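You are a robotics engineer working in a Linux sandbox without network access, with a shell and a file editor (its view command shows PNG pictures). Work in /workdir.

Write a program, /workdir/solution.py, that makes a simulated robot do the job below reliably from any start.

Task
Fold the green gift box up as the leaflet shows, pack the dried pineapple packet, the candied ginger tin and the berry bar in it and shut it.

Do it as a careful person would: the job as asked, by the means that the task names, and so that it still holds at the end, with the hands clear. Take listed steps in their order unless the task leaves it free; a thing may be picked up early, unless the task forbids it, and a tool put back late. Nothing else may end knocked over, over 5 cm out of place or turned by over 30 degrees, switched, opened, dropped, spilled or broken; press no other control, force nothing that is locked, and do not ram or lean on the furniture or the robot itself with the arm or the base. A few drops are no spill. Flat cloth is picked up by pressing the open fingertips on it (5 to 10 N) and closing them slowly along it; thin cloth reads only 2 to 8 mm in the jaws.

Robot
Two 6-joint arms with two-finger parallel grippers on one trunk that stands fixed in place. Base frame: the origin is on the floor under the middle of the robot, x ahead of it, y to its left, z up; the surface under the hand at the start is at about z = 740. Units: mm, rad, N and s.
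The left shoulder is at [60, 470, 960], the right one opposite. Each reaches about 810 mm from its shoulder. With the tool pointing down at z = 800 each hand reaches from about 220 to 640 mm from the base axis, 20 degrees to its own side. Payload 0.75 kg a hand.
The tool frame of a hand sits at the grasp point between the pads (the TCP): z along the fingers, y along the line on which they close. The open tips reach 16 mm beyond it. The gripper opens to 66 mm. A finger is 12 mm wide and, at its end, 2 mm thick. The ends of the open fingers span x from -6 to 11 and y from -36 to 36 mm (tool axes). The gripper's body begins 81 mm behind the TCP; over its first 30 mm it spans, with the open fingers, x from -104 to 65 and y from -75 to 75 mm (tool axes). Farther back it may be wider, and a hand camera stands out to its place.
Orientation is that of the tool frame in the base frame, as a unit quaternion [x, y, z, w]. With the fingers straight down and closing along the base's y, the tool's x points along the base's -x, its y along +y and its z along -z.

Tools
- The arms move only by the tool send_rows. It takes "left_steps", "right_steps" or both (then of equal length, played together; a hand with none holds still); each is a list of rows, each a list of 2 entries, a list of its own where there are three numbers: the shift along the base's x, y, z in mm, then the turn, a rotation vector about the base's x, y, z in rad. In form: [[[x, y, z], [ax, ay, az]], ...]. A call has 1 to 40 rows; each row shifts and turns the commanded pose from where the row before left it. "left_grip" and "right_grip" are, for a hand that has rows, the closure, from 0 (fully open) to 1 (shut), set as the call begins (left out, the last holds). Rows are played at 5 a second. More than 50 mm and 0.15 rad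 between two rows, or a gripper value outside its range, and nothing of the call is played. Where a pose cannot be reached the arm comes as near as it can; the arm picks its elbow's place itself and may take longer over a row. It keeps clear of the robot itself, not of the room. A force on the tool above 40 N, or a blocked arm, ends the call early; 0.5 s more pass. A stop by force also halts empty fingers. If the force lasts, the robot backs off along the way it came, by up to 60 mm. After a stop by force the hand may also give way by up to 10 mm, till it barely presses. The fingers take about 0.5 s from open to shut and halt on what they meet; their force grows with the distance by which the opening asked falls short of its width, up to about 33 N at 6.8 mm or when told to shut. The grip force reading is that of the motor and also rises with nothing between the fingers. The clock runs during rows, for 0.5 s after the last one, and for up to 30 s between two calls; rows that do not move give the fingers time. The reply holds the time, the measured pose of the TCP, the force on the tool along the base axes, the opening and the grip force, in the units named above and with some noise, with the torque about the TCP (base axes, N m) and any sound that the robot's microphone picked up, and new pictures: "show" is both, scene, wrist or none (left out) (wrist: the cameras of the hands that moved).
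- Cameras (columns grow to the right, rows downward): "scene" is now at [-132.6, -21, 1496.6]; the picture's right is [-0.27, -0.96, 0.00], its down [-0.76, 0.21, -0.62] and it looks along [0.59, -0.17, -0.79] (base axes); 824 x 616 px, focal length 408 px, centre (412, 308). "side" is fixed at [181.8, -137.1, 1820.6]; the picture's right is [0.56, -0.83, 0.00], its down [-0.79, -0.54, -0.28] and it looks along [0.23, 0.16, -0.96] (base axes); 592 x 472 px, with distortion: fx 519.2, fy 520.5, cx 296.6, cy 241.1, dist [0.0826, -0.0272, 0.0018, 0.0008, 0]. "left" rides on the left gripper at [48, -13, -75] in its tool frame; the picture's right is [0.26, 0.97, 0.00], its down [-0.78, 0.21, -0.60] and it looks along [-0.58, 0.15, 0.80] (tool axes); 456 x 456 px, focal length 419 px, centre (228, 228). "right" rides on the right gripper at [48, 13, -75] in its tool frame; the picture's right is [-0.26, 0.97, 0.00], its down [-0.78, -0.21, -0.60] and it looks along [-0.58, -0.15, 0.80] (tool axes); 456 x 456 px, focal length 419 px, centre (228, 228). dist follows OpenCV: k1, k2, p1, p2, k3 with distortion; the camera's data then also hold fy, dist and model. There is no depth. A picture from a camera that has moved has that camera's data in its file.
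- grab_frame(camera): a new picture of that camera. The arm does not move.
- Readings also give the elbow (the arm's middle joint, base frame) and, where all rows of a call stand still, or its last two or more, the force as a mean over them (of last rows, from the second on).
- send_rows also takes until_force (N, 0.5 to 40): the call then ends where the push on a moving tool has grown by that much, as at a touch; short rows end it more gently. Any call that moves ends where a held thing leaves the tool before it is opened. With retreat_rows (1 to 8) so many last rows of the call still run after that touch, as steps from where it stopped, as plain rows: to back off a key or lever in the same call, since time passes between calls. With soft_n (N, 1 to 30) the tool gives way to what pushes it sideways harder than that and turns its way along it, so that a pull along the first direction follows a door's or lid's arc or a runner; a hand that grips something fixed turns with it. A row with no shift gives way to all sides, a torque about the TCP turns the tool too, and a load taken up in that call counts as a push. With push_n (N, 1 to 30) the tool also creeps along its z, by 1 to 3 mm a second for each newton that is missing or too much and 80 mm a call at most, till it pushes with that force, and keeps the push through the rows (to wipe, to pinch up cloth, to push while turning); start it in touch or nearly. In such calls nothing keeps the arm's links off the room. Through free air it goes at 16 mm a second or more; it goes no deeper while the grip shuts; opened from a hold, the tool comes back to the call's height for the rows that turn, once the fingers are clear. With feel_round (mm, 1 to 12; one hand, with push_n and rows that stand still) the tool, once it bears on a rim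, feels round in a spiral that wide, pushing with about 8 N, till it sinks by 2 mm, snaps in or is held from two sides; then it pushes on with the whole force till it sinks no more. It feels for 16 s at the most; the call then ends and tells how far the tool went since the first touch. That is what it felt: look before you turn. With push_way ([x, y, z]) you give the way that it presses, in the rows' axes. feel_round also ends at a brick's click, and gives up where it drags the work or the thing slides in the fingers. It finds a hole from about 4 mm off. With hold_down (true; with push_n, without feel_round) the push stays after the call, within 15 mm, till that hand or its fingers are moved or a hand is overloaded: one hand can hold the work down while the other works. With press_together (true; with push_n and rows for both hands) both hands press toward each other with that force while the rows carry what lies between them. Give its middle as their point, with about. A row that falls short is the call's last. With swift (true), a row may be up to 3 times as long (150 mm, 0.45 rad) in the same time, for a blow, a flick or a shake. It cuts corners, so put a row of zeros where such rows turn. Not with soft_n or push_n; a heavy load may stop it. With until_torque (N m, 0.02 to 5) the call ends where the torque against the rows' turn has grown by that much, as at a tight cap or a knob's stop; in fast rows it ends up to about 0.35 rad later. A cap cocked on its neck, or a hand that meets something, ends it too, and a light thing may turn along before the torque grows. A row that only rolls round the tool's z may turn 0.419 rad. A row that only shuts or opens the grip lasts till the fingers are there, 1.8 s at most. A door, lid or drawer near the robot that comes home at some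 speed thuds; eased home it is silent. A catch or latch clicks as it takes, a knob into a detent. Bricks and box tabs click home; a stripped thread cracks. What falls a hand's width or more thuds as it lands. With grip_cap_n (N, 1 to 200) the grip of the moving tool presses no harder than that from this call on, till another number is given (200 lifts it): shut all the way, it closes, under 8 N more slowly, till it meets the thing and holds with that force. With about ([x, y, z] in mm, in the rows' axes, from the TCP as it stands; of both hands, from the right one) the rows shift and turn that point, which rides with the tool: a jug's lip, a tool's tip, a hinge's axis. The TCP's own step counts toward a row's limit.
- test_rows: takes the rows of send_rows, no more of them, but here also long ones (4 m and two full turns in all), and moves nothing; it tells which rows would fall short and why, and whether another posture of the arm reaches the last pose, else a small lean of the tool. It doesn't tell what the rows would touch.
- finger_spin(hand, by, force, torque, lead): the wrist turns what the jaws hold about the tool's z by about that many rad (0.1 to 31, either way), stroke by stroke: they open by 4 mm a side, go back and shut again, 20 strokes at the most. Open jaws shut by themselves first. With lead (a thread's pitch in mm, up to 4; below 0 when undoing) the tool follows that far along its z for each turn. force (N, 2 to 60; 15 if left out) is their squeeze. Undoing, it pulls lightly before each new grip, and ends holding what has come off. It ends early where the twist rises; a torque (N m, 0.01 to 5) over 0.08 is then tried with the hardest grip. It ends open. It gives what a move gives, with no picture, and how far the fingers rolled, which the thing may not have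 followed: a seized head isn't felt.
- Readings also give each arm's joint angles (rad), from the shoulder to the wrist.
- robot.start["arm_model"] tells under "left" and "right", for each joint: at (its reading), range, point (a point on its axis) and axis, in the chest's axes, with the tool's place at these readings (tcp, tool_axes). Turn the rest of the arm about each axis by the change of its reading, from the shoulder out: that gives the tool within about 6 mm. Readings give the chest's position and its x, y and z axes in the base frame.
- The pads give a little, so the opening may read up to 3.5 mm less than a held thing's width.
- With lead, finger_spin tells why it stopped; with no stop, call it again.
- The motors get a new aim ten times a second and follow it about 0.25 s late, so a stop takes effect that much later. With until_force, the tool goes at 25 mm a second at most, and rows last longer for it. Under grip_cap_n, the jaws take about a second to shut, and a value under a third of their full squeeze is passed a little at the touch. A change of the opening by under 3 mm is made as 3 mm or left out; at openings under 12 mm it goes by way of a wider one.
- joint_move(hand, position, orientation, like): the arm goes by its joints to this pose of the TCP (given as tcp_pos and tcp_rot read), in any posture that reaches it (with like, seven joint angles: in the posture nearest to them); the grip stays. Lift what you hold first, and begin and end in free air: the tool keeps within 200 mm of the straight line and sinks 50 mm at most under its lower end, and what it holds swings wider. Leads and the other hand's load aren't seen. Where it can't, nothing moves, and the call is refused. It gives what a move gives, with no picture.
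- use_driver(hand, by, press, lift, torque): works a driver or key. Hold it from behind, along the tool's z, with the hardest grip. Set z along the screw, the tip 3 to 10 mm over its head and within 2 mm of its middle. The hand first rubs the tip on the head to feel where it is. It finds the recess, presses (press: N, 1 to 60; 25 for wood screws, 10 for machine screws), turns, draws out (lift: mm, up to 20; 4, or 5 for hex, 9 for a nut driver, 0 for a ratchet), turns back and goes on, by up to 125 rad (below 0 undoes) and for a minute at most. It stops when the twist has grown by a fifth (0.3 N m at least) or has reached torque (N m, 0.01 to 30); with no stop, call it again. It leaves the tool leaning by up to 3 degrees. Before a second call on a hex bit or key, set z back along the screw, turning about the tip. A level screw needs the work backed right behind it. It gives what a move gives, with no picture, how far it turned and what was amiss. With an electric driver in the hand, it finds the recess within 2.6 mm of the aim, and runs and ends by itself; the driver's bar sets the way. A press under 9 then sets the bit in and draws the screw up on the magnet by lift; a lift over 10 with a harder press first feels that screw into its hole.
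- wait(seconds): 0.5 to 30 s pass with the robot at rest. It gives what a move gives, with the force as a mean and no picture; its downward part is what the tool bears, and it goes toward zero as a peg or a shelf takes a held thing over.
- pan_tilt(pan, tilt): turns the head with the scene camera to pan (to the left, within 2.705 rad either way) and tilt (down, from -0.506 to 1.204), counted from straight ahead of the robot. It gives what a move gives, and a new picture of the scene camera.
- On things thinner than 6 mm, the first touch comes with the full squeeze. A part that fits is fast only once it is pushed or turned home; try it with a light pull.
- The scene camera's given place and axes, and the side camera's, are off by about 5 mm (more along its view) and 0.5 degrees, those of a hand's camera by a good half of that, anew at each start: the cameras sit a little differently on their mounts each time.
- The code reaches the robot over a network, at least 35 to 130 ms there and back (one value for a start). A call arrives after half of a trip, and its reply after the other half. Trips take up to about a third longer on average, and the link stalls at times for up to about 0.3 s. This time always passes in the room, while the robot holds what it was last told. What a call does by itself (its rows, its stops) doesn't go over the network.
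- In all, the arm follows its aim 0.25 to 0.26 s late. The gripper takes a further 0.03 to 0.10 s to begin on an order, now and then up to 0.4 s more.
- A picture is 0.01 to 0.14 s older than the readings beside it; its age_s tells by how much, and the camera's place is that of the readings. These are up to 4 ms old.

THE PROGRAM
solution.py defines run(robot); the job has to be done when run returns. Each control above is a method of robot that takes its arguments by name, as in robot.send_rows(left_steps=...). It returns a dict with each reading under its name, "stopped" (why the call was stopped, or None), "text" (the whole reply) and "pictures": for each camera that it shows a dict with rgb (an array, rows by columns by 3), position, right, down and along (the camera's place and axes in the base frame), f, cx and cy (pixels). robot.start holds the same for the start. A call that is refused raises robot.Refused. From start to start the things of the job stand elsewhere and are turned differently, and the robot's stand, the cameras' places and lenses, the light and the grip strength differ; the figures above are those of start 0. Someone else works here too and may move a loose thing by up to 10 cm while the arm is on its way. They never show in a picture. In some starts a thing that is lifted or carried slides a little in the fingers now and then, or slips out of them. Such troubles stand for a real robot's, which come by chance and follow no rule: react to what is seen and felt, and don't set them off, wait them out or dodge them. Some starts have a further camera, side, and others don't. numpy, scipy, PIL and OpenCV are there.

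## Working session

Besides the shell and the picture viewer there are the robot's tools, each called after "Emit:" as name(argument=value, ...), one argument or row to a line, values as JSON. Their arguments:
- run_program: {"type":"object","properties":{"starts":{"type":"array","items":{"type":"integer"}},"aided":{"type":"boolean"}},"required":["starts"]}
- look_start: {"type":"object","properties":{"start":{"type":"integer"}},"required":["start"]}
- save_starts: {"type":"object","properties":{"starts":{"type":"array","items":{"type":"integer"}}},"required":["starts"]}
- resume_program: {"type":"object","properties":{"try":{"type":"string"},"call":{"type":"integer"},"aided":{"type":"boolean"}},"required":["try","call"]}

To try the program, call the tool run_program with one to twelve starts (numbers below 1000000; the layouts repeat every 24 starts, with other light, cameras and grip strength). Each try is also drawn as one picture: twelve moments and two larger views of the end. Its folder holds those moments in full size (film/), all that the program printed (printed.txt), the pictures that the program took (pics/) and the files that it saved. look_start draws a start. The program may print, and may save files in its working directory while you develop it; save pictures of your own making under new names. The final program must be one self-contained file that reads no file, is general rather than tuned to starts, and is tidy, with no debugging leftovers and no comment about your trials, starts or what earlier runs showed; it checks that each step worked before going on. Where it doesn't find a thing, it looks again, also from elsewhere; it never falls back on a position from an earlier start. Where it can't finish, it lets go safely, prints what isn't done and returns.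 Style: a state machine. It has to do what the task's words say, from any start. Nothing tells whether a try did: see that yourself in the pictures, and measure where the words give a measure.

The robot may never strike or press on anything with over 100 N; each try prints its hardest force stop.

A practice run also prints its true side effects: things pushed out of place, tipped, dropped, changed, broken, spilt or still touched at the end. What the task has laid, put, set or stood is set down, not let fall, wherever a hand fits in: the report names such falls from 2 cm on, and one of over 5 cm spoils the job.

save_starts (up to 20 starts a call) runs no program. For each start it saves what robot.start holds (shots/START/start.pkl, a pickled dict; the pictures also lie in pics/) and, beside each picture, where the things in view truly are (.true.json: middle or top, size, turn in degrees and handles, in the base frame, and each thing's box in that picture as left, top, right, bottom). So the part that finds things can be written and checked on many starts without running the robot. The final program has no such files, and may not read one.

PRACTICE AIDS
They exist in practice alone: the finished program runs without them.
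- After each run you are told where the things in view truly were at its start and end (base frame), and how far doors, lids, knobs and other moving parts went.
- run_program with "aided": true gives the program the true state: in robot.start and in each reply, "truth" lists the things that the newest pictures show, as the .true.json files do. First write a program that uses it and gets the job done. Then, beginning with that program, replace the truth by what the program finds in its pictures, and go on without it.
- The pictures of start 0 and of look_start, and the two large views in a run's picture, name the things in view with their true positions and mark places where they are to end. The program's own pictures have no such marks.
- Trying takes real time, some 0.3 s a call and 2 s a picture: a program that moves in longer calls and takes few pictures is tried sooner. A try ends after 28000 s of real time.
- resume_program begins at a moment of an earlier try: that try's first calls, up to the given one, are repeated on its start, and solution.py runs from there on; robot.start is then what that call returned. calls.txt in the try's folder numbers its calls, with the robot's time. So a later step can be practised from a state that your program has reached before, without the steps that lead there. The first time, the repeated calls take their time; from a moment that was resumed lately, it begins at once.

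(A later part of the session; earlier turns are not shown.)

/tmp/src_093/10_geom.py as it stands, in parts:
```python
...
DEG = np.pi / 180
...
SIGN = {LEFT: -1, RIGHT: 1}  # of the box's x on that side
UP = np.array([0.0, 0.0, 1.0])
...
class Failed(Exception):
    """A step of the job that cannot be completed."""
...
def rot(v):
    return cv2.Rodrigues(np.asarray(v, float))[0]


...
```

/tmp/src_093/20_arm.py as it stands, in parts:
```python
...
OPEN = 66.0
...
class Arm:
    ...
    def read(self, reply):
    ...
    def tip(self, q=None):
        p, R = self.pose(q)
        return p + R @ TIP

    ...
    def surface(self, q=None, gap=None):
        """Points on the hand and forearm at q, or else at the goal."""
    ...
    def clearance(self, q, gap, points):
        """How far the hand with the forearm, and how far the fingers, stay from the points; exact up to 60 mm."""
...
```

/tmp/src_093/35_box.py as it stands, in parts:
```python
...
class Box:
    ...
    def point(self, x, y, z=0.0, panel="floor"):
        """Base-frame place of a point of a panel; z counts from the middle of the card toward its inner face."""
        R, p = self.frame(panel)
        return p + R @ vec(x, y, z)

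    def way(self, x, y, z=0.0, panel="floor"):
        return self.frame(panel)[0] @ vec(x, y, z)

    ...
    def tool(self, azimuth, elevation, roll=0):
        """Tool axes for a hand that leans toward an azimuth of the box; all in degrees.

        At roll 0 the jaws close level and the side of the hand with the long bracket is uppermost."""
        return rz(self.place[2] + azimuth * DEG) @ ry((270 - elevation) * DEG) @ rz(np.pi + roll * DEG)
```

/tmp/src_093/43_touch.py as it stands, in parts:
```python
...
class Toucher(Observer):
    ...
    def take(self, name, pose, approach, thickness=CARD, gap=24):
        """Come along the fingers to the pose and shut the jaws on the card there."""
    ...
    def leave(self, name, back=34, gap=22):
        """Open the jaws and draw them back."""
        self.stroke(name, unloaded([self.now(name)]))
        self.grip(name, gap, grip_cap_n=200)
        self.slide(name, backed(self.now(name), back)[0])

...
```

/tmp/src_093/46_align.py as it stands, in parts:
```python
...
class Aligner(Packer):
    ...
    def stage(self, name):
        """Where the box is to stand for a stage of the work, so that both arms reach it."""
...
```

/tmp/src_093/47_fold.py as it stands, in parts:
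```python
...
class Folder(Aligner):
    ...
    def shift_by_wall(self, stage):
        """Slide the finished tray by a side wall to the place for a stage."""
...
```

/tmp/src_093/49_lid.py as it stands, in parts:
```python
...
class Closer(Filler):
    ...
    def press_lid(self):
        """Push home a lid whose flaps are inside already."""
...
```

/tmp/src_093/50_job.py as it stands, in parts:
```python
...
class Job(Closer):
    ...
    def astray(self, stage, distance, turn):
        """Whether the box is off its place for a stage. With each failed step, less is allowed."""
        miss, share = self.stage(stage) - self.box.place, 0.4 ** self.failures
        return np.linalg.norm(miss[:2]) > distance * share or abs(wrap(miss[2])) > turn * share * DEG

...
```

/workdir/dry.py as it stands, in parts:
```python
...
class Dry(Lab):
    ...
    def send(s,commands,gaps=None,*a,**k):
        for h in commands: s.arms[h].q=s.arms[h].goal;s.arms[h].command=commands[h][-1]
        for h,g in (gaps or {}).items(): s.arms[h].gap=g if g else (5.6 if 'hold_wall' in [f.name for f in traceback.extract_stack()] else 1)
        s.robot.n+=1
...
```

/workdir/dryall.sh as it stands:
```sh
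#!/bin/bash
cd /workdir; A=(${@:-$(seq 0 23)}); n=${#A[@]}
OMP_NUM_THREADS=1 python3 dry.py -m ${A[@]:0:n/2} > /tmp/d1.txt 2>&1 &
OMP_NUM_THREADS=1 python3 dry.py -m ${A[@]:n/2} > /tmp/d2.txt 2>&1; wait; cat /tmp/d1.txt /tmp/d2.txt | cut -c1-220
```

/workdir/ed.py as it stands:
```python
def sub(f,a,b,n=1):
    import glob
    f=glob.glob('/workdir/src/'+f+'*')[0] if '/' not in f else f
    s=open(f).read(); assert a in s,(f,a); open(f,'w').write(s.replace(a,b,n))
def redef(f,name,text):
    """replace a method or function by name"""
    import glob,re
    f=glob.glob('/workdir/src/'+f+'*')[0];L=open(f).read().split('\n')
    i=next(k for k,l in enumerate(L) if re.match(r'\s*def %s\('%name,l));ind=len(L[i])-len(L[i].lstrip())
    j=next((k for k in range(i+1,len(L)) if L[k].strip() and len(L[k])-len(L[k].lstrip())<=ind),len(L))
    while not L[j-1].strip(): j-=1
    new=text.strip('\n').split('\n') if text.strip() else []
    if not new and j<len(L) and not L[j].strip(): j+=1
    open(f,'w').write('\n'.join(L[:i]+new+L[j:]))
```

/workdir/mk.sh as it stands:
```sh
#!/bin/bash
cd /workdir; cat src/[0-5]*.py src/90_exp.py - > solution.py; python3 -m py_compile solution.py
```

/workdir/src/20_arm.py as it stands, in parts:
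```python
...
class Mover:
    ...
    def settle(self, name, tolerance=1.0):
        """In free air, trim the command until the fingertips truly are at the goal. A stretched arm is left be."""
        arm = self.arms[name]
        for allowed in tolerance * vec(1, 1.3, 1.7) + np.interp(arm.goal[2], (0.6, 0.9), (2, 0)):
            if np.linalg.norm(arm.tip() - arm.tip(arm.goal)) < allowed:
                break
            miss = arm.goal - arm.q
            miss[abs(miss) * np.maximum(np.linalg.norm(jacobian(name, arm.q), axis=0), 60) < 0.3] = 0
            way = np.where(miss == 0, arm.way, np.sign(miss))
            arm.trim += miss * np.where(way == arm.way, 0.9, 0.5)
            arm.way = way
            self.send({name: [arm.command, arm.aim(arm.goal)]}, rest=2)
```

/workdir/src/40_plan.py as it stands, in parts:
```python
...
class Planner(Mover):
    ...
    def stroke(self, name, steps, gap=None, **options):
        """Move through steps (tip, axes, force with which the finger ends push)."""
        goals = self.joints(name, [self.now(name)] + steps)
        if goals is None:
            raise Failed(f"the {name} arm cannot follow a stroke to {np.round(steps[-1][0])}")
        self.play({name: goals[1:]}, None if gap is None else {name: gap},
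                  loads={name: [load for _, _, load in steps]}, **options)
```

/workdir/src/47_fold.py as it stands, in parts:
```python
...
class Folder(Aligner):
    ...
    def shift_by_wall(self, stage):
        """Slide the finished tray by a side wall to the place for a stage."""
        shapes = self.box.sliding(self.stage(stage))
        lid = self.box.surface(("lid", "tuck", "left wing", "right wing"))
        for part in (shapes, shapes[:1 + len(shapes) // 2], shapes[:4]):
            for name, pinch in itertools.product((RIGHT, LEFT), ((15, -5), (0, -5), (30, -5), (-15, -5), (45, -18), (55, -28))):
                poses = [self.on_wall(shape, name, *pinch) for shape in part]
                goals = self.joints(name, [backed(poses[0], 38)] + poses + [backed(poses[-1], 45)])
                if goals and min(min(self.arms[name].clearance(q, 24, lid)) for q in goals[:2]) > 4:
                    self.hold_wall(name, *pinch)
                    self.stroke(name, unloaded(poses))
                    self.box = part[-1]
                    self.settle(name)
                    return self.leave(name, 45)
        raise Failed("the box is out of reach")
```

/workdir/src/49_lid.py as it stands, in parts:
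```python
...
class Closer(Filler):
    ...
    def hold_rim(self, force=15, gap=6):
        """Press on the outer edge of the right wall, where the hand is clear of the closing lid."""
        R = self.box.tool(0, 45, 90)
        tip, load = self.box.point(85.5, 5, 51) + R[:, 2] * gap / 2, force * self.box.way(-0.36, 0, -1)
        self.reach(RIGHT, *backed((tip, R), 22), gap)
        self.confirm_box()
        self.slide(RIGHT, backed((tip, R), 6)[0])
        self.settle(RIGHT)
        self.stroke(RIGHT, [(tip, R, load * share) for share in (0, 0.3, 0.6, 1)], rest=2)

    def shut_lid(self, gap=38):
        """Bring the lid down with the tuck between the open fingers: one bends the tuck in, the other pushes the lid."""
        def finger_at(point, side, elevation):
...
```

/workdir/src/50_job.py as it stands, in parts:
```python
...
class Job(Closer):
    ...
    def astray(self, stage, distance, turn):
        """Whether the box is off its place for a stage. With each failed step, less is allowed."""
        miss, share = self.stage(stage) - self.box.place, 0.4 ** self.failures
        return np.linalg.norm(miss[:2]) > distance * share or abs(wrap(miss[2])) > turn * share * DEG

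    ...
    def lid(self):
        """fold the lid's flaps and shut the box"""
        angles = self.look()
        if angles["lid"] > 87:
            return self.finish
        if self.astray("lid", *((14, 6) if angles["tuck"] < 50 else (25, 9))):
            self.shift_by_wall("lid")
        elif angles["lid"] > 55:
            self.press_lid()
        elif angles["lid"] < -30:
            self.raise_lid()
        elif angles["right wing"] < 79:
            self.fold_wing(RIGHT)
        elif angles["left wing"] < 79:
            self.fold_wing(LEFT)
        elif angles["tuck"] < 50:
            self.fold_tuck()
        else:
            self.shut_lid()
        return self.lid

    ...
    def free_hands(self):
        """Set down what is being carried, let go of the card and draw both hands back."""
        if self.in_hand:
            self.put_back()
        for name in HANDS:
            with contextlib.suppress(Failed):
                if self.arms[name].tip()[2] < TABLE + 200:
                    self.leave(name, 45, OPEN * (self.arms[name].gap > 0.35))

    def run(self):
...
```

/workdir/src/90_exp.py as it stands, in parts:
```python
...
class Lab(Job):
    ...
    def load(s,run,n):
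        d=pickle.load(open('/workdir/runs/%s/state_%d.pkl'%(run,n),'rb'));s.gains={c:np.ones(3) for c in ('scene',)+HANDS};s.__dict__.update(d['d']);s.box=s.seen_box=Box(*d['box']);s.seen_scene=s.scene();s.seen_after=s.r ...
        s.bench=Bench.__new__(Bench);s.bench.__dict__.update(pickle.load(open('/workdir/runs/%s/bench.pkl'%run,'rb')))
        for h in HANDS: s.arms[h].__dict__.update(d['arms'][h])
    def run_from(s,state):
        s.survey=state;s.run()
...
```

```bash
cd /workdir; cat > /tmp/e2.py <<'E'
exec(open('/workdir/ed.py').read())
redef('47','on_wall','''
    def on_wall(self, box, name, lean, y, z=31):
        g = SIGN[name]
        return box.point(g * 82.6, y, z), rot(box.way(1, 0) * lean * DEG) @ box.tool(90 - 90 * g, 90, 90 * g)
''')
redef('47','hold_wall','''
    def hold_wall(self, name, *pinch):
        """Pinch a finished side wall from above, the hand leaning toward the robot."""
        pose = self.on_wall(self.box, name, *pinch)
        self.take(name, pose, 38, 6.5)
        self.stroke(name, [(*pose, -4 * UP)])
''')
sub('47','''        lid = self.box.surface(("lid", "tuck", "left wing", "right wing"))
''','''        card = self.box.surface(("front", "lid", "tuck", "left wing", "right wing"))
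''')
sub('47','((15, -5), (0, -5), (30, -5), (-15, -5), (45, -18), (55, -28))','((15, -5), (0, -5), (30, -5), (-15, -5), (45, -12, 39))')
sub('47','clearance(q, 24, lid)) for q in goals[:2]) > 4','clearance(q, 24, card)) for q in goals[:2]) > 4')
sub('49','''        self.stroke(RIGHT, [(tip, R, load * share) for share in (0, 0.3, 0.6, 1)], rest=2)
''','''        self.stroke(RIGHT, [(tip, R, load * share) for share in (0, 0.3, 0.6, 1)], rest=2)
        if np.linalg.norm(self.arms[RIGHT].tip() - tip) > 9:
            raise Failed("the right hand has slid off the wall")
''')
sub('20','''            if np.linalg.norm(arm.tip() - arm.tip(arm.goal)) < allowed:
                break
''','''            distance = np.linalg.norm(arm.tip() - arm.tip(arm.goal))
            if distance < allowed:
                break
            if distance > 12 and np.linalg.norm(arm.force) > 16:
                raise Failed(f"the {name} hand has met something")
''')
sub('50','''                    self.leave(name, 45, OPEN * (self.arms[name].gap > 0.35))
''','''                    gap = self.arms[name].gap
                    self.leave(name, 45, (gap > 0.35) * (OPEN if len(self.locked) < 2 else max(gap, 22)))
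''')
sub('50','''        if self.astray("lid", *((14, 6) if angles["tuck"] < 50 else (25, 9))):
            self.shift_by_wall("lid")
        elif angles["lid"] > 55:
            self.press_lid()
''','''        if angles["lid"] > 55:
            self.press_lid()
        elif self.astray("lid", *((14, 6) if angles["tuck"] < 50 else (25, 9))):
            self.shift_by_wall("lid")
''')
sub('50','''        """Whether the box is off its place for a stage. With each failed step, less is allowed."""
        miss, share = self.stage(stage) - self.box.place, 0.4 ** self.failures
''','''        """Whether the box is off its place for a stage. After failed steps less is allowed, and in the end more."""
        miss, share = self.stage(stage) - self.box.place, (1, 0.4, 0.16, 3)[self.failures % 4]
''')
E
python3 /tmp/e2.py; ./mk.sh <<'E'
def exp(s):
    s.max_fails=8;s.load('094_start119',748);s.run_from(s.lid)
E
(./dryall.sh > /tmp/dry_all.txt 2>&1 &)
```

```text
(no output)
```

Emit:
resume_program(
  try="094_start119",
  call=748,
  aided=true,
)

```text
start 119: the program ran to its end; ended at 1908 s after 57 calls; force stops 0; side effects: none; picture: runs/099_start119/film.png
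truly, at the start (base frame, mm): green gift box middle [491.0, -249.0, 741.0], turned -110.0 degrees; dried pineapple packet middle [401.0, 39.0, 753.0], turned -80.0 degrees; green gift box inside top [495.0, -250.0, 742.0], turned -110.0 degrees; candied ginger tin middle [615.0, 87.0, 753.0], turned -91.0 degrees; berry bar middle [494.0, 113.0, 750.0], turned -130.0 degrees; filler cap middle [380.0, 190.0, 749.0], turned -90.0 degrees; chard marker middle [465.0, 225.0, 775.0], turned -90.0 degrees; level float middle [375.0, 265.0, 781.0], turned -90.0 degrees; kale marker middle [515.0, 225.0, 775.0], turned -90.0 degrees; green gift box front wall middle [420.0, -223.0, 741.0], turned to 0.0 degrees (shut 90.0, open 0.0); green gift box right front ear middle [385.0, -323.0, 741.0], turned to -0.0 degrees (shut 90.0, open 0.0); green gift box right outer wall middle [453.0, -353.0, 741.0], turned to -0.0 degrees (shut 90.0, open 0.0); green gift box right wall top middle [444.0, -379.0, 741.0], turned to -0.0 degrees (shut 90.0, open 0.0); basil marker middle [565.0, 225.0, 775.0], turned -90.0 degrees; green gift box left front ear middle [456.0, -124.0, 741.0], turned to -0.0 degrees (shut 90.0, open 0.0); green gift box right inner wall middle [435.0, -404.0, 741.0], turned to -0.0 degrees (shut 90.0, open 0.0)
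truly, at the end (base frame, mm): green gift box middle [369.0, 30.0, 741.0], turned -90.0 degrees; dried pineapple packet middle [368.0, 25.0, 755.0], turned -93.0 degrees; green gift box inside top [373.0, 30.0, 742.0], turned -90.0 degrees; candied ginger tin middle [373.0, -19.0, 755.0], turned 46.0 degrees; berry bar middle [370.0, 70.0, 752.0], turned -89.0 degrees; level float middle [375.0, 265.0, 781.0], turned -90.0 degrees; green gift box left wall top middle [368.0, 114.0, 791.0], turned to 90.2 degrees (shut 90.0, open 0.0); filler cap middle [381.0, 197.0, 749.0], turned -85.0 degrees; chard marker middle [465.0, 225.0, 775.0], turned -90.0 degrees; green gift box left front ear middle [339.0, 114.0, 765.0], turned to 89.4 degrees (shut 90.0, open 0.0); green gift box left outer wall middle [368.0, 116.0, 766.0], turned to 89.5 degrees (shut 90.0, open 0.0); green gift box left lid wing middle [368.0, 108.0, 771.0], turned to 88.8 degrees (shut 90.0, open 0.0); green gift box left inner wall middle [368.0, 111.0, 767.0], turned to 88.9 degrees (shut 90.0, open 0.0); green gift box left back ear middle [397.0, 114.0, 764.0], turned to 89.4 degrees (shut 90.0, open 0.0); kale marker middle [515.0, 225.0, 775.0], turned -90.0 degrees; green gift box right wall top middle [370.0, -54.0, 791.0], turned to 95.9 degrees (shut 90.0, open 0.0)
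truly, parts that move: green gift box front wall turns from 90 (shut) to 0 (open) degrees: 0 at the start, 0 to 148.1 on the way, 89.5 at the end; green gift box right front ear turns from 90 (shut) to 0 (open) degrees: -0 at the start, -14.7 to 151.4 on the way, 89.4 at the end; green gift box right outer wall turns from 90 (shut) to 0 (open) degrees: -0 at the start, -2.9 to 90.5 on the way, 89.5 at the end; green gift box right wall top turns from 90 (shut) to 0 (open) degrees: -0 at the start, -0.5 to 103.4 on the way, 95.9 at the end; green gift box left front ear turns from 90 (shut) to 0 (open) degrees: -0 at the start, -14.7 to 152.2 on the way, 89.4 at the end; green gift box right inner wall turns from 90 (shut) to 0 (open) degrees: -0 at the start, -0 to 95.9 on the way, 83.2 at the end; green gift box back wall turns from 90 (shut) to 0 (open) degrees: -0 at the start, -0.8 to 141.8 on the way, 90.9 at the end; green gift box left wall top turns from 90 (shut) to 0 (open) degrees: -0 at the start, -0.6 to 100.8 on the way, 90.2 at the end
Done: the box is folded, packed and shut
```

```bash
cd /workdir; cat runs/099_start119/out.txt | cut -c1-200; ./mk.sh <<'E'
def exp(s):
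    s.max_fails=8;s.load('094_start106',550);s.run_from(s.fill)
E
```

```text
STEP shift_by_wall lid call 748
  take right 5.6
  agreement [1.   0.92 0.92]
LOOK [375.  24.] -90 F=92 B=90 Lid=30 Tk=63 lFE=90 lBE=90 lW=86 lO=91 lT=90 lI=90 rFE=90 rBE=90 rW=87 rO=90 rT=90 rI=90  pin:[  6.  -1. 755. -93.   0.] gin:[ 50.   4. 755.  46.   0.] ber:[-39.   1. 75
holder [576.   224.     0.03] true [[565.0, 225.0, 775.0]]
STEP shut_lid call 765
  agreement [1.   0.96 0.95]
LOOK [375.  27.] -90 F=91 B=90 Lid=91 Tk=96 lFE=90 lBE=90 lW=86 lO=90 lT=90 lI=90 rFE=90 rBE=90 rW=87 rO=88 rT=90 rI=90 ERR -0.2 0.6 0.5 Tk=8 pin:[  6.  -1. 755. -93.   0.] gin:[ 50.   4. 755.  46.   
  agreement [1.   0.97 0.95]
LOOK [375.  27.] -90 F=90 B=90 Lid=91 Tk=96 lFE=90 lBE=90 lW=86 lO=90 lT=90 lI=90 rFE=90 rBE=90 rW=87 rO=88 rT=90 rI=90 ERR -0.0 0.9 0.4 Tk=8 pin:[  6.  -1. 755. -93.   0.] gin:[ 50.   4. 755.  46.   
END calls 804 real 57 cpu 10 MB 225
```

Emit:
resume_program(
  try="094_start106",
  call=550,
  aided=true,
)

```text
start 106: the program ran to its end; ended at 1956 s after 222 calls; force stops 0; side effects: none; picture: runs/100_start106/film.png
truly, at the start (base frame, mm): green gift box middle [291.0, -164.0, 741.0], turned -102.0 degrees; dried pineapple packet middle [307.0, 99.0, 753.0], turned 114.0 degrees; green gift box inside top [295.0, -165.0, 742.0], turned -102.0 degrees; candied ginger tin middle [546.0, 60.0, 753.0], turned 134.0 degrees; berry bar middle [436.0, 127.0, 750.0], turned -90.0 degrees; green gift box lid middle [439.0, -195.0, 741.0], turned to -0.0 degrees (shut 90.0, open 0.0); green gift box back wall middle [365.0, -180.0, 741.0], turned to -0.0 degrees (shut 90.0, open 0.0); green gift box right lid wing middle [421.0, -289.0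, 741.0], turned to 0.0 degrees (shut 90.0, open 0.0); green gift box right back ear middle [342.0, -283.0, 741.0], turned to 0.0 degrees (shut 90.0, open 0.0); chard marker middle [365.0, 275.0, 775.0], turned -90.0 degrees; filler cap middle [280.0, 240.0, 749.0], turned -90.0 degrees; green gift box tuck flap middle [509.0, -210.0, 741.0], turned to -0.0 degrees (shut 90.0, open 0.0); kale marker middle [415.0, 275.0, 775.0], turned -90.0 degrees; lamp post middle [531.0, 248.0, 835.0], turned -90.0 degrees; green gift box right outer wall middle [268.0, -273.0, 741.0], turned to -0.0 degrees (shut 90.0, open 0.0); green gift box left lid wing middle [460.0, -102.0, 741.0], turned to 0.0 degrees (shut 90.0, open 0.0)
truly, at the end (base frame, mm): green gift box middle [369.0, 30.0, 741.0], turned -93.0 degrees; dried pineapple packet middle [367.0, 25.0, 755.0], turned 87.0 degrees; green gift box inside top [373.0, 30.0, 742.0], turned -93.0 degrees; candied ginger tin middle [366.0, -15.0, 755.0], turned 116.0 degrees; berry bar middle [367.0, 71.0, 752.0], turned -93.0 degrees; chard marker middle [365.0, 275.0, 775.0], turned -90.0 degrees; kale marker middle [415.0, 275.0, 775.0], turned -90.0 degrees; filler cap middle [280.0, 240.0, 749.0], turned -90.0 degrees; level float middle [275.0, 315.0, 781.0], turned -90.0 degrees; green gift box left wall top middle [373.0, 113.0, 791.0], turned to 94.9 degrees (shut 90.0, open 0.0); lamp post middle [531.0, 248.0, 835.0], turned -90.0 degrees; basil marker middle [465.0, 275.0, 775.0], turned -90.0 degrees; lamp post middle [531.0, 302.0, 835.0], turned -90.0 degrees; green gift box left front ear middle [344.0, 115.0, 765.0], turned to 89.4 degrees (shut 90.0, open 0.0); green gift box left outer wall middle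 [373.0, 116.0, 766.0], turned to 89.5 degrees (shut 90.0, open 0.0); green gift box left lid wing middle [372.0, 108.0, 771.0], turned to 88.8 degrees (shut 90.0, open 0.0)
truly, parts that move: green gift box lid turns from 90 (shut) to 0 (open) degrees: -0 at the start, -80.9 to 91.5 on the way, 91.4 at the end; green gift box back wall turns from 90 (shut) to 0 (open) degrees: -0 at the start, -3.1 to 141.9 on the way, 90.9 at the end; green gift box right lid wing turns from 90 (shut) to 0 (open) degrees: 0 at the start, 0 to 147.7 on the way, 88.8 at the end; green gift box right back ear turns from 90 (shut) to 0 (open) degrees: 0 at the start, -8.8 to 153.9 on the way, 89.5 at the end; green gift box tuck flap turns from 90 (shut) to 0 (open) degrees: -0 at the start, -19.7 to 123.3 on the way, 88 at the end; green gift box right outer wall turns from 90 (shut) to 0 (open) degrees: -0 at the start, -0.6 to 90.5 on the way, 89.5 at the end; green gift box left lid wing turns from 90 (shut) to 0 (open) degrees: 0 at the start, -1.4 to 147.4 on the way, 88.8 at the end; green gift box right wall top turns from 90 (shut) to 0 (open) degrees: -0 at the start, -0.5 to 101.5 on the way, 95.9 at the end
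Done: the box is folded, packed and shut
```

```bash
cd /workdir; cat /tmp/dry_all.txt; cat src/30_flat.py
```

```text
Done: the box is folded, packed and shut
0 calls 409 t 29 drag drag drag | NEAR 2
Done: the box is folded, packed and shut
1 calls 418 t 31 drag drag fetc | NEAR 0
Done: the box is folded, packed and shut
2 calls 382 t 20 drag drag | NEAR 6
Done: the box is folded, packed and shut
3 calls 386 t 26 drag fetc | NEAR 0
Done: the box is folded, packed and shut
4 calls 409 t 27 drag drag drag drag fetc | NEAR 5
Done: the box is folded, packed and shut
5 calls 391 t 24 drag drag fetc | NEAR 5
Done: the box is folded, packed and shut
6 calls 432 t 32 drag drag drag drag drag | NEAR 2
Done: the box is folded, packed and shut
7 calls 377 t 22 drag | NEAR 5
Done: the box is folded, packed and shut
8 calls 400 t 27 drag drag drag | NEAR 5
Done: the box is folded, packed and shut
9 calls 386 t 25 drag drag | NEAR 1
Done: the box is folded, packed and shut
10 calls 404 t 33 drag | NEAR 2
Done: the box is folded, packed and shut
11 calls 395 t 28 drag | NEAR 0
Done: the box is folded, packed and shut
12 calls 382 t 22 drag drag | NEAR 5
Done: the box is folded, packed and shut
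13 calls 386 t 27 drag | NEAR 5
Done: the box is folded, packed and shut
14 calls 405 t 22 drag drag drag drag | NEAR 5
Done: the box is folded, packed and shut
15 calls 404 t 34 drag fetc | NEAR 0
Done: the box is folded, packed and shut
16 calls 418 t 32 fetc drag drag drag | NEAR 0
Done: the box is folded, packed and shut
17 calls 400 t 25 drag drag | NEAR 0
Done: the box is folded, packed and shut
18 calls 409 t 32 drag drag drag | NEAR 0
Done: the box is folded, packed and shut
19 calls 377 t 23 drag | NEAR 6
Done: the box is folded, packed and shut
20 calls 386 t 26 drag fetc | NEAR 0
Done: the box is folded, packed and shut
21 calls 391 t 27 drag drag | NEAR 6
Done: the box is folded, packed and shut
22 calls 409 t 34 drag drag drag fetc | NEAR 0
Done: the box is folded, packed and shut
23 calls 391 t 30 drag drag | NEAR 0

# ---------------------------------------------------------------- the flat blank

CARD = 1.5
CARD_COLOUR = vec(60, 90, 62)
# Right half of the blank's outline. Box frame: origin under the middle of the floor, y toward the lid.
HALF_OUTLINE = np.array([
    (0, -90.2), (3.9, -91.1), (5.9, -92), (9.3, -95.4), (11.2, -101), (83.5, -101), (84.8, -99.5), (105.4, -98),
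    (130.3, -83.6), (130.2, -57.4), (125.1, -52), (135.4, -51.9), (136.7, -48.9), (189, -45.8), (189, 45.8),
    (136.7, 48.9), (135.4, 51.9), (125.1, 52), (130.2, 57.4), (130.2, 83.5), (105.4, 97.9), (84.8, 99.5),
    (77.1, 101.8), (90.6, 107.1), (100.6, 115.8), (111.2, 130.4), (119.2, 145.2), (119.2, 181.2), (78.5, 195.5),
    (77.1, 199.9), (73.4, 201.1), (73.2, 224.3), (71.4, 231.8), (66.9, 238.4), (60.6, 242.9), (52.9, 245), (0, 245)])
OUTLINE = np.vstack([HALF_OUTLINE, (HALF_OUTLINE * (-1, 1))[-2:0:-1]])


def along_polygon(corners, step):
    """Evenly spread points on a counter-clockwise polygon, and the outward normals there."""
    points, normals = [], []
    for a, b in zip(corners, np.roll(corners, -1, axis=0)):
        n = max(1, int(np.linalg.norm(b - a) / step))
        points.append(a + np.outer((np.arange(n) + 0.5) / n, b - a))
        normals.append(np.tile(unit((b[1] - a[1], a[0] - b[0])), (n, 1)))
    return np.vstack(points), np.vstack(normals)


RIM, RIM_NORMALS = along_polygon(OUTLINE, 0.5)
RIM_TREE = cKDTree(RIM)


class View:
    """A picture with the pose of the camera that took it. The gains make up for that camera's brightness and cast."""

    def __init__(self, picture, pose=None, gains=(1, 1, 1)):
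        self.picture = picture
        self.at, self.axes = pose or picture_pose(picture)
        self.f, self.centre = picture["f"], vec(picture["cx"], picture["cy"]) - 0.5
        self.image = cv2.GaussianBlur(np.minimum(picture["rgb"] * np.float32(gains), np.float32(255 * min(1, *gains))), (0, 0), 0.8)
        red, green = self.image[..., 0], self.image[..., 1]
        self.greenness = (green - red) / (green + red + 20)

    def project(self, points):
        local = (np.asarray(points, float) - self.at) @ self.axes
        return local[..., :2] / np.maximum(local[..., 2:], 1) * self.f + self.centre

    def rays(self, pixels):
        return np.column_stack([(pixels - self.centre) / self.f, np.ones(len(pixels))])

    def on_level(self, pixels, z, pose=None):
        """Where the pixels' rays meet the level z, and their depths there."""
        at, axes = pose or (self.at, self.axes)
        rays = self.rays(pixels) @ axes.T
        depth = (z - at[2]) / np.minimum(rays[:, 2], -1e-3)
        return at[:2] + rays[:, :2] * depth[:, None], depth

    def from_above(self, image, corner, size, scale, z):
        """The image on the level z, as a map whose rows run along y and whose columns run along x."""
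        x, y = np.meshgrid(corner[0] + scale * np.arange(size[0]), corner[1] + scale * np.arange(size[1]))
        pixels = self.project(np.dstack([x, y, np.full(x.shape, z)])).astype(np.float32)
        return cv2.remap(image, pixels[..., 0], pixels[..., 1], cv2.INTER_LINEAR)

    def card_mask(self):
        mask = (self.greenness > 0.08) & (self.image[..., 1] > 1.12 * self.image[..., 2])
        return cv2.morphologyEx(mask.astype(np.uint8), cv2.MORPH_OPEN, np.ones((3, 3)))

    def wood_mask(self):
        mask = (self.greenness < -0.04) & (self.image[..., 0] > 1.3 * self.image[..., 2]) & (self.image[..., 0] > 55)
        return cv2.morphologyEx(mask.astype(np.uint8), cv2.MORPH_OPEN, np.ones((3, 3)))

    def bare_mask(self, blank):
        """Pixels that show the bare table or the flat blank on it."""
        warmth, wood = np.log((self.image[..., 0] + 20) / (self.image[..., 2] + 20)), self.wood_mask() > 0
        bare = np.zeros(wood.shape, np.uint8)
        if wood.mean() > 0.1:
            bare = wood & (abs(warmth - np.percentile(warmth[wood], 75)) < 0.25)
            bare &= abs(self.greenness - np.percentile(self.greenness[wood], 35)) < 0.09
            bare = cv2.erode(np.uint8(bare) * 255, np.ones((3, 3)))
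        rim = np.column_stack([to_table((RIM + 10 * RIM_NORMALS)[::8], blank), np.full(len(RIM[::8]), TABLE)])
        return cv2.fillConvexPoly(bare, cv2.convexHull(np.int32(self.project(rim))), 255)

    def card_border(self):
        """Sub-pixel points where green card meets the wooden table."""
        contours = [c[:, 0] for c in cv2.findContours(self.card_mask(), cv2.RETR_EXTERNAL, cv2.CHAIN_APPROX_NONE)[0]
                    if len(c) > 60]
        if not contours:
            return np.zeros((0, 2))
        u, v = np.vstack(contours).T
        height, width = self.greenness.shape
        keep = cv2.dilate(self.wood_mask(), np.ones((9, 9)))[v, u] > 0
        keep &= (u > 3) & (v > 3) & (u < width - 4) & (v < height - 4)
        u, v = u[keep], v[keep]
        normals = -np.column_stack([cv2.Sobel(self.greenness, -1, 1, 0, ksize=5)[v, u],
                                    cv2.Sobel(self.greenness, -1, 0, 1, ksize=5)[v, u]])
        normals /= np.linalg.norm(normals, axis=1, keepdims=True) + 1e-9
        pixels, shifts = np.column_stack([u, v]), np.arange(-4, 4.01, 0.25)
        profile = sample(self.image[..., 1] - self.image[..., 0], pixels[:, None] + normals[:, None] * shifts[:, None])
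        profile, good = profile - (profile[:, :1] + profile[:, -1:]) / 2, (profile[:, 0] > 5) & (profile[:, -1] < -5)
        k, i = np.argmax(profile < 0, axis=1).clip(1), np.arange(len(pixels))
        shift = shifts[k - 1] + 0.25 * profile[i, k - 1] / (profile[i, k - 1] - profile[i, k] + 1e-9)
        return (pixels + normals * shift.clip(-4, 4)[:, None])[good]


def colour_gains(pictures):
    """Gains with which the flat blank, as the greenest part of the table in a camera's pictures, has its usual colour."""
    table = np.vstack([view.from_above(view.image, (200, -450), (50, 70), 10, TABLE) for view in map(View, pictures)])
    table = table[table.min(2) > 3]
    table = table[np.argsort(table[:, 0] / table[:, 1])]
    return CARD_COLOUR / np.median(table[len(table) // 30:len(table) // 6], axis=0)


def sample(image, pixels):
    return map_coordinates(image, [pixels[..., 1], pixels[..., 0]], order=1, mode="nearest")


def to_local(points, place):
    """Table points in the frame that a place (x, y, yaw) sets."""
    return (points - place[:2]) @ rz(place[2])[:2, :2]


def to_table(points, place):
    return np.asarray(points) @ rz(place[2])[:2, :2].T + place[:2]


def outside(outline, points):
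    """How far points lie outside a convex counter-clockwise outline, by its nearest side; negative inside."""
    sides = np.roll(outline, -1, axis=0) - outline
    normals = sides[:, ::-1] * (1, -1) / np.linalg.norm(sides, axis=1, keepdims=True)
    return (points @ normals.T - (outline * normals).sum(1)).max(-1)


def fit_outline(seen, start, prior, scales):
    """Match border points to the blank's outline. seen(x) gives them in the box frame, with their pixel weights."""
    x = np.array(start, float)
    for scale in scales:
        near = RIM_TREE.query(seen(x)[0])[1]

        def misses(y):
            points, weight = seen(y)
            return np.r_[((points - RIM[near]) * RIM_NORMALS[near]).sum(1) * weight, prior(y) * min(scale, 1)]

        x = least_squares(misses, x, loss="cauchy", f_scale=scale, max_nfev=6, x_scale="jac").x
    points, weight = seen(x)
    return x, RIM_TREE.query(points)[0] * weight


def find_blank(view):
    """Place (x, y, yaw) of the flat blank in a scene picture, or None."""
    corner, size, scale = vec(0, -750), (200, 310), 4.0
    card, wood = (view.from_above(mask.astype(np.float32), corner, size, scale, TABLE)
                  for mask in (view.card_mask(), view.wood_mask()))
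    evidence, best = cv2.copyMakeBorder(card - wood, 70, 70, 70, 70, cv2.BORDER_CONSTANT), (0, None)
    for yaw in np.arange(0, 360, 3) * DEG:
        shape = np.zeros((141, 141), np.float32)
        cv2.fillPoly(shape, [np.int32(np.round(to_table(OUTLINE, vec(0, 0, yaw)) / scale + 70))], 1)
        _, score, _, where = cv2.minMaxLoc(cv2.matchTemplate(evidence, shape / shape.sum(), cv2.TM_CCORR))
        if score > best[0]:
            best = score, np.r_[corner + scale * np.array(where), yaw]
    if best[0] < 0.55:
        return None
    points, depth = view.on_level(view.card_border(), TABLE + CARD)
    near = RIM_TREE.query(to_local(points, best[1]))[0] < 20
    if near.sum() < 150:
        return None
    place, misses = fit_outline(lambda x: (to_local(points[near], x), view.f / depth[near]), best[1],
                                lambda x: x[:0], (4, 3, 2, 1, 1))
    return np.r_[place[:2], wrap(place[2])] if np.mean(misses < 2.5) > 0.7 else None


def shifted(pose, x):
    """A camera pose moved by x[:3] and turned by x[3:]."""
    return pose[0] + x[:3], rot(x[3:]) @ pose[1]


def locate_camera(view, border, place, size):
    """True camera pose from the blank's border, and the border points that agree with it."""
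    def seen(x):
        points, depth = view.on_level(border, TABLE + CARD, shifted((view.at, view.axes), x))
        return to_local(points, place), view.f / depth.clip(100)

    x, misses = fit_outline(seen, np.zeros(6), lambda x: x / size, (50, 30, 20, 15, 10, 7, 5, 3, 2, 1, 1))
    return shifted((view.at, view.axes), x), misses < 1.5


def finger_edges(arm, image, gap):
    """Points on the fingers' silhouettes in a brightness image: for each, its finger, its edge and its pixel."""
    f, centre = image["f"], vec(image["cx"], image["cy"]) - 0.5
    at, axes = arm.camera_in_tool()
    found = []
    for side in (-1, 1):
        local = (finger_corners(gap, side) - at) @ axes
        pixels = local[:, :2] / local[:, 2:] * f + centre
        hull = ConvexHull(pixels).vertices
        for a, b in zip(hull, np.roll(hull, -1)):
            length = np.linalg.norm(pixels[b] - pixels[a])
            if min(a, b) > 3 or length < 20:
                continue
            way = (pixels[b] - pixels[a]) / length
            normal = vec(way[1], -way[0])
            along = np.arange(7, length - 7, 2.0) if max(a, b) < 4 else np.arange(12, 130, 4.0)
            line = pixels[a] + np.outer(along, way) if a < 4 else pixels[b] - np.outer(along, way)
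            line = line[(line.min(1) > 12) & (line.max(1) < 2 * centre[0] - 12)]
            found.append((side, a, b, line, normal))
    return found


def finger_points(arm, views, gap):
    """Silhouette points of the open fingers, from pictures with changing backgrounds."""
    brightness = np.mean([view.image[..., 1] for view in views], axis=0)
    change = cv2.GaussianBlur(np.log(brightness + 10), (0, 0), 0.5)
    found = []
    edges = finger_edges(arm, views[0].picture, gap)
    for side in (-1, 1):
        own = [edge for edge in edges if edge[0] == side]
        line = np.vstack([edge[3] for edge in own])
        normal = np.vstack([np.tile(edge[4], (len(edge[3]), 1)) for edge in own])
        grid = np.mgrid[-30:31, -30:31].reshape(2, -1).T[:, None]
        step = sample(change, line + 3 * normal + grid) - sample(change, line - 3 * normal + grid)
        offset = grid[np.argmax(np.minimum(step, 0.5).mean(1))]
        shifts = np.arange(-6, 6.01, 0.25)
        for _, a, b, line, normal in own:
            slope = np.gradient(sample(brightness, (line + offset)[:, None] + np.outer(shifts, normal)), axis=1)
            weight = np.maximum(slope - 0.5 * slope.max(1, keepdims=True), 0) + 1e-9
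            found.append((side, a, b, line + offset + np.outer(weight @ shifts / weight.sum(1), normal)))
    return found


def finger_misses(arm, error, points, view, gap):
    at, axes = arm.camera_in_tool(error)
    misses = []
    for side, a, b, pixels in points:
        local = (finger_corners(gap, side)[[a, b]] - at) @ axes
        ends = local[:, :2] / local[:, 2:] * view.f + view.centre
        way = unit(ends[1] - ends[0])
        misses.append((pixels - ends[0]) @ vec(way[1], -way[0]))
    return np.concatenate(misses)


def information(arm, q, target):
    """How much a picture of the card round the target, taken at q, tells about the arm's errors."""
    corners = target + 70 * np.array([(1, 1, 0), (-1, 1, 0), (1, -1, 0), (-1, -1, 0)])

    def seen(error):
        (p, R), (at, axes) = arm.pose(q, error), arm.camera_in_tool(error)
        local = (corners - p - R @ at) @ R @ axes
        return 400 * (local[:, :2] / local[:, 2:]).ravel()

    slopes = np.array([seen(arm.error + 0.01 * step) for step in np.diag(arm.ERROR_SIZE)]) - seen(arm.error)
    return slopes @ slopes.T / 0.01 ** 2


def calibrate(arm, views, place):
    """Fit an arm's errors to views of the flat blank and of its own fingers. Tells whether they agree."""
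    fingers = finger_points(arm, views, arm.gap)
    shots = []
    for view in views:
        border = view.card_border()
        border = border[::max(1, len(border) // 250)]
        if len(border) < 80:
            continue
        pose, good = locate_camera(view, border, place, np.r_[[12] * 3, [4 * DEG] * 3])
        if good.mean() > 0.7:
            border = border[good][::2]
            near = RIM_TREE.query(to_local(view.on_level(border, TABLE + CARD, pose)[0], place))[1]
            shots.append((view, border, near))
    if len(shots) < 5:
        return False

    def misses(x):
        error, out = x * arm.ERROR_SIZE, []
        for view, border, near in shots:
            points, depth = view.on_level(border, TABLE + CARD, arm.camera(view.picture, error))
            out.append(((to_local(points, place) - RIM[near]) * RIM_NORMALS[near]).sum(1) * view.f / depth)
        return np.r_[np.concatenate(out), finger_misses(arm, error, fingers, views[0], arm.gap), x]

    x = least_squares(misses, arm.error / arm.ERROR_SIZE, loss="soft_l1", f_scale=3, max_nfev=12).x
    fit = least_squares(misses, x, loss="cauchy", max_nfev=12)
    arm.error = fit.x * arm.ERROR_SIZE
    trace("calib", arm.name, len(shots), np.median(abs(fit.fun)), np.mean(abs(fit.fun) < 1.5), np.median(abs(finger_misses(arm, arm.error, fingers, views[0], arm.gap))), fit.x)
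    return np.mean(abs(fit.fun) < 1.5) > 0.85
```

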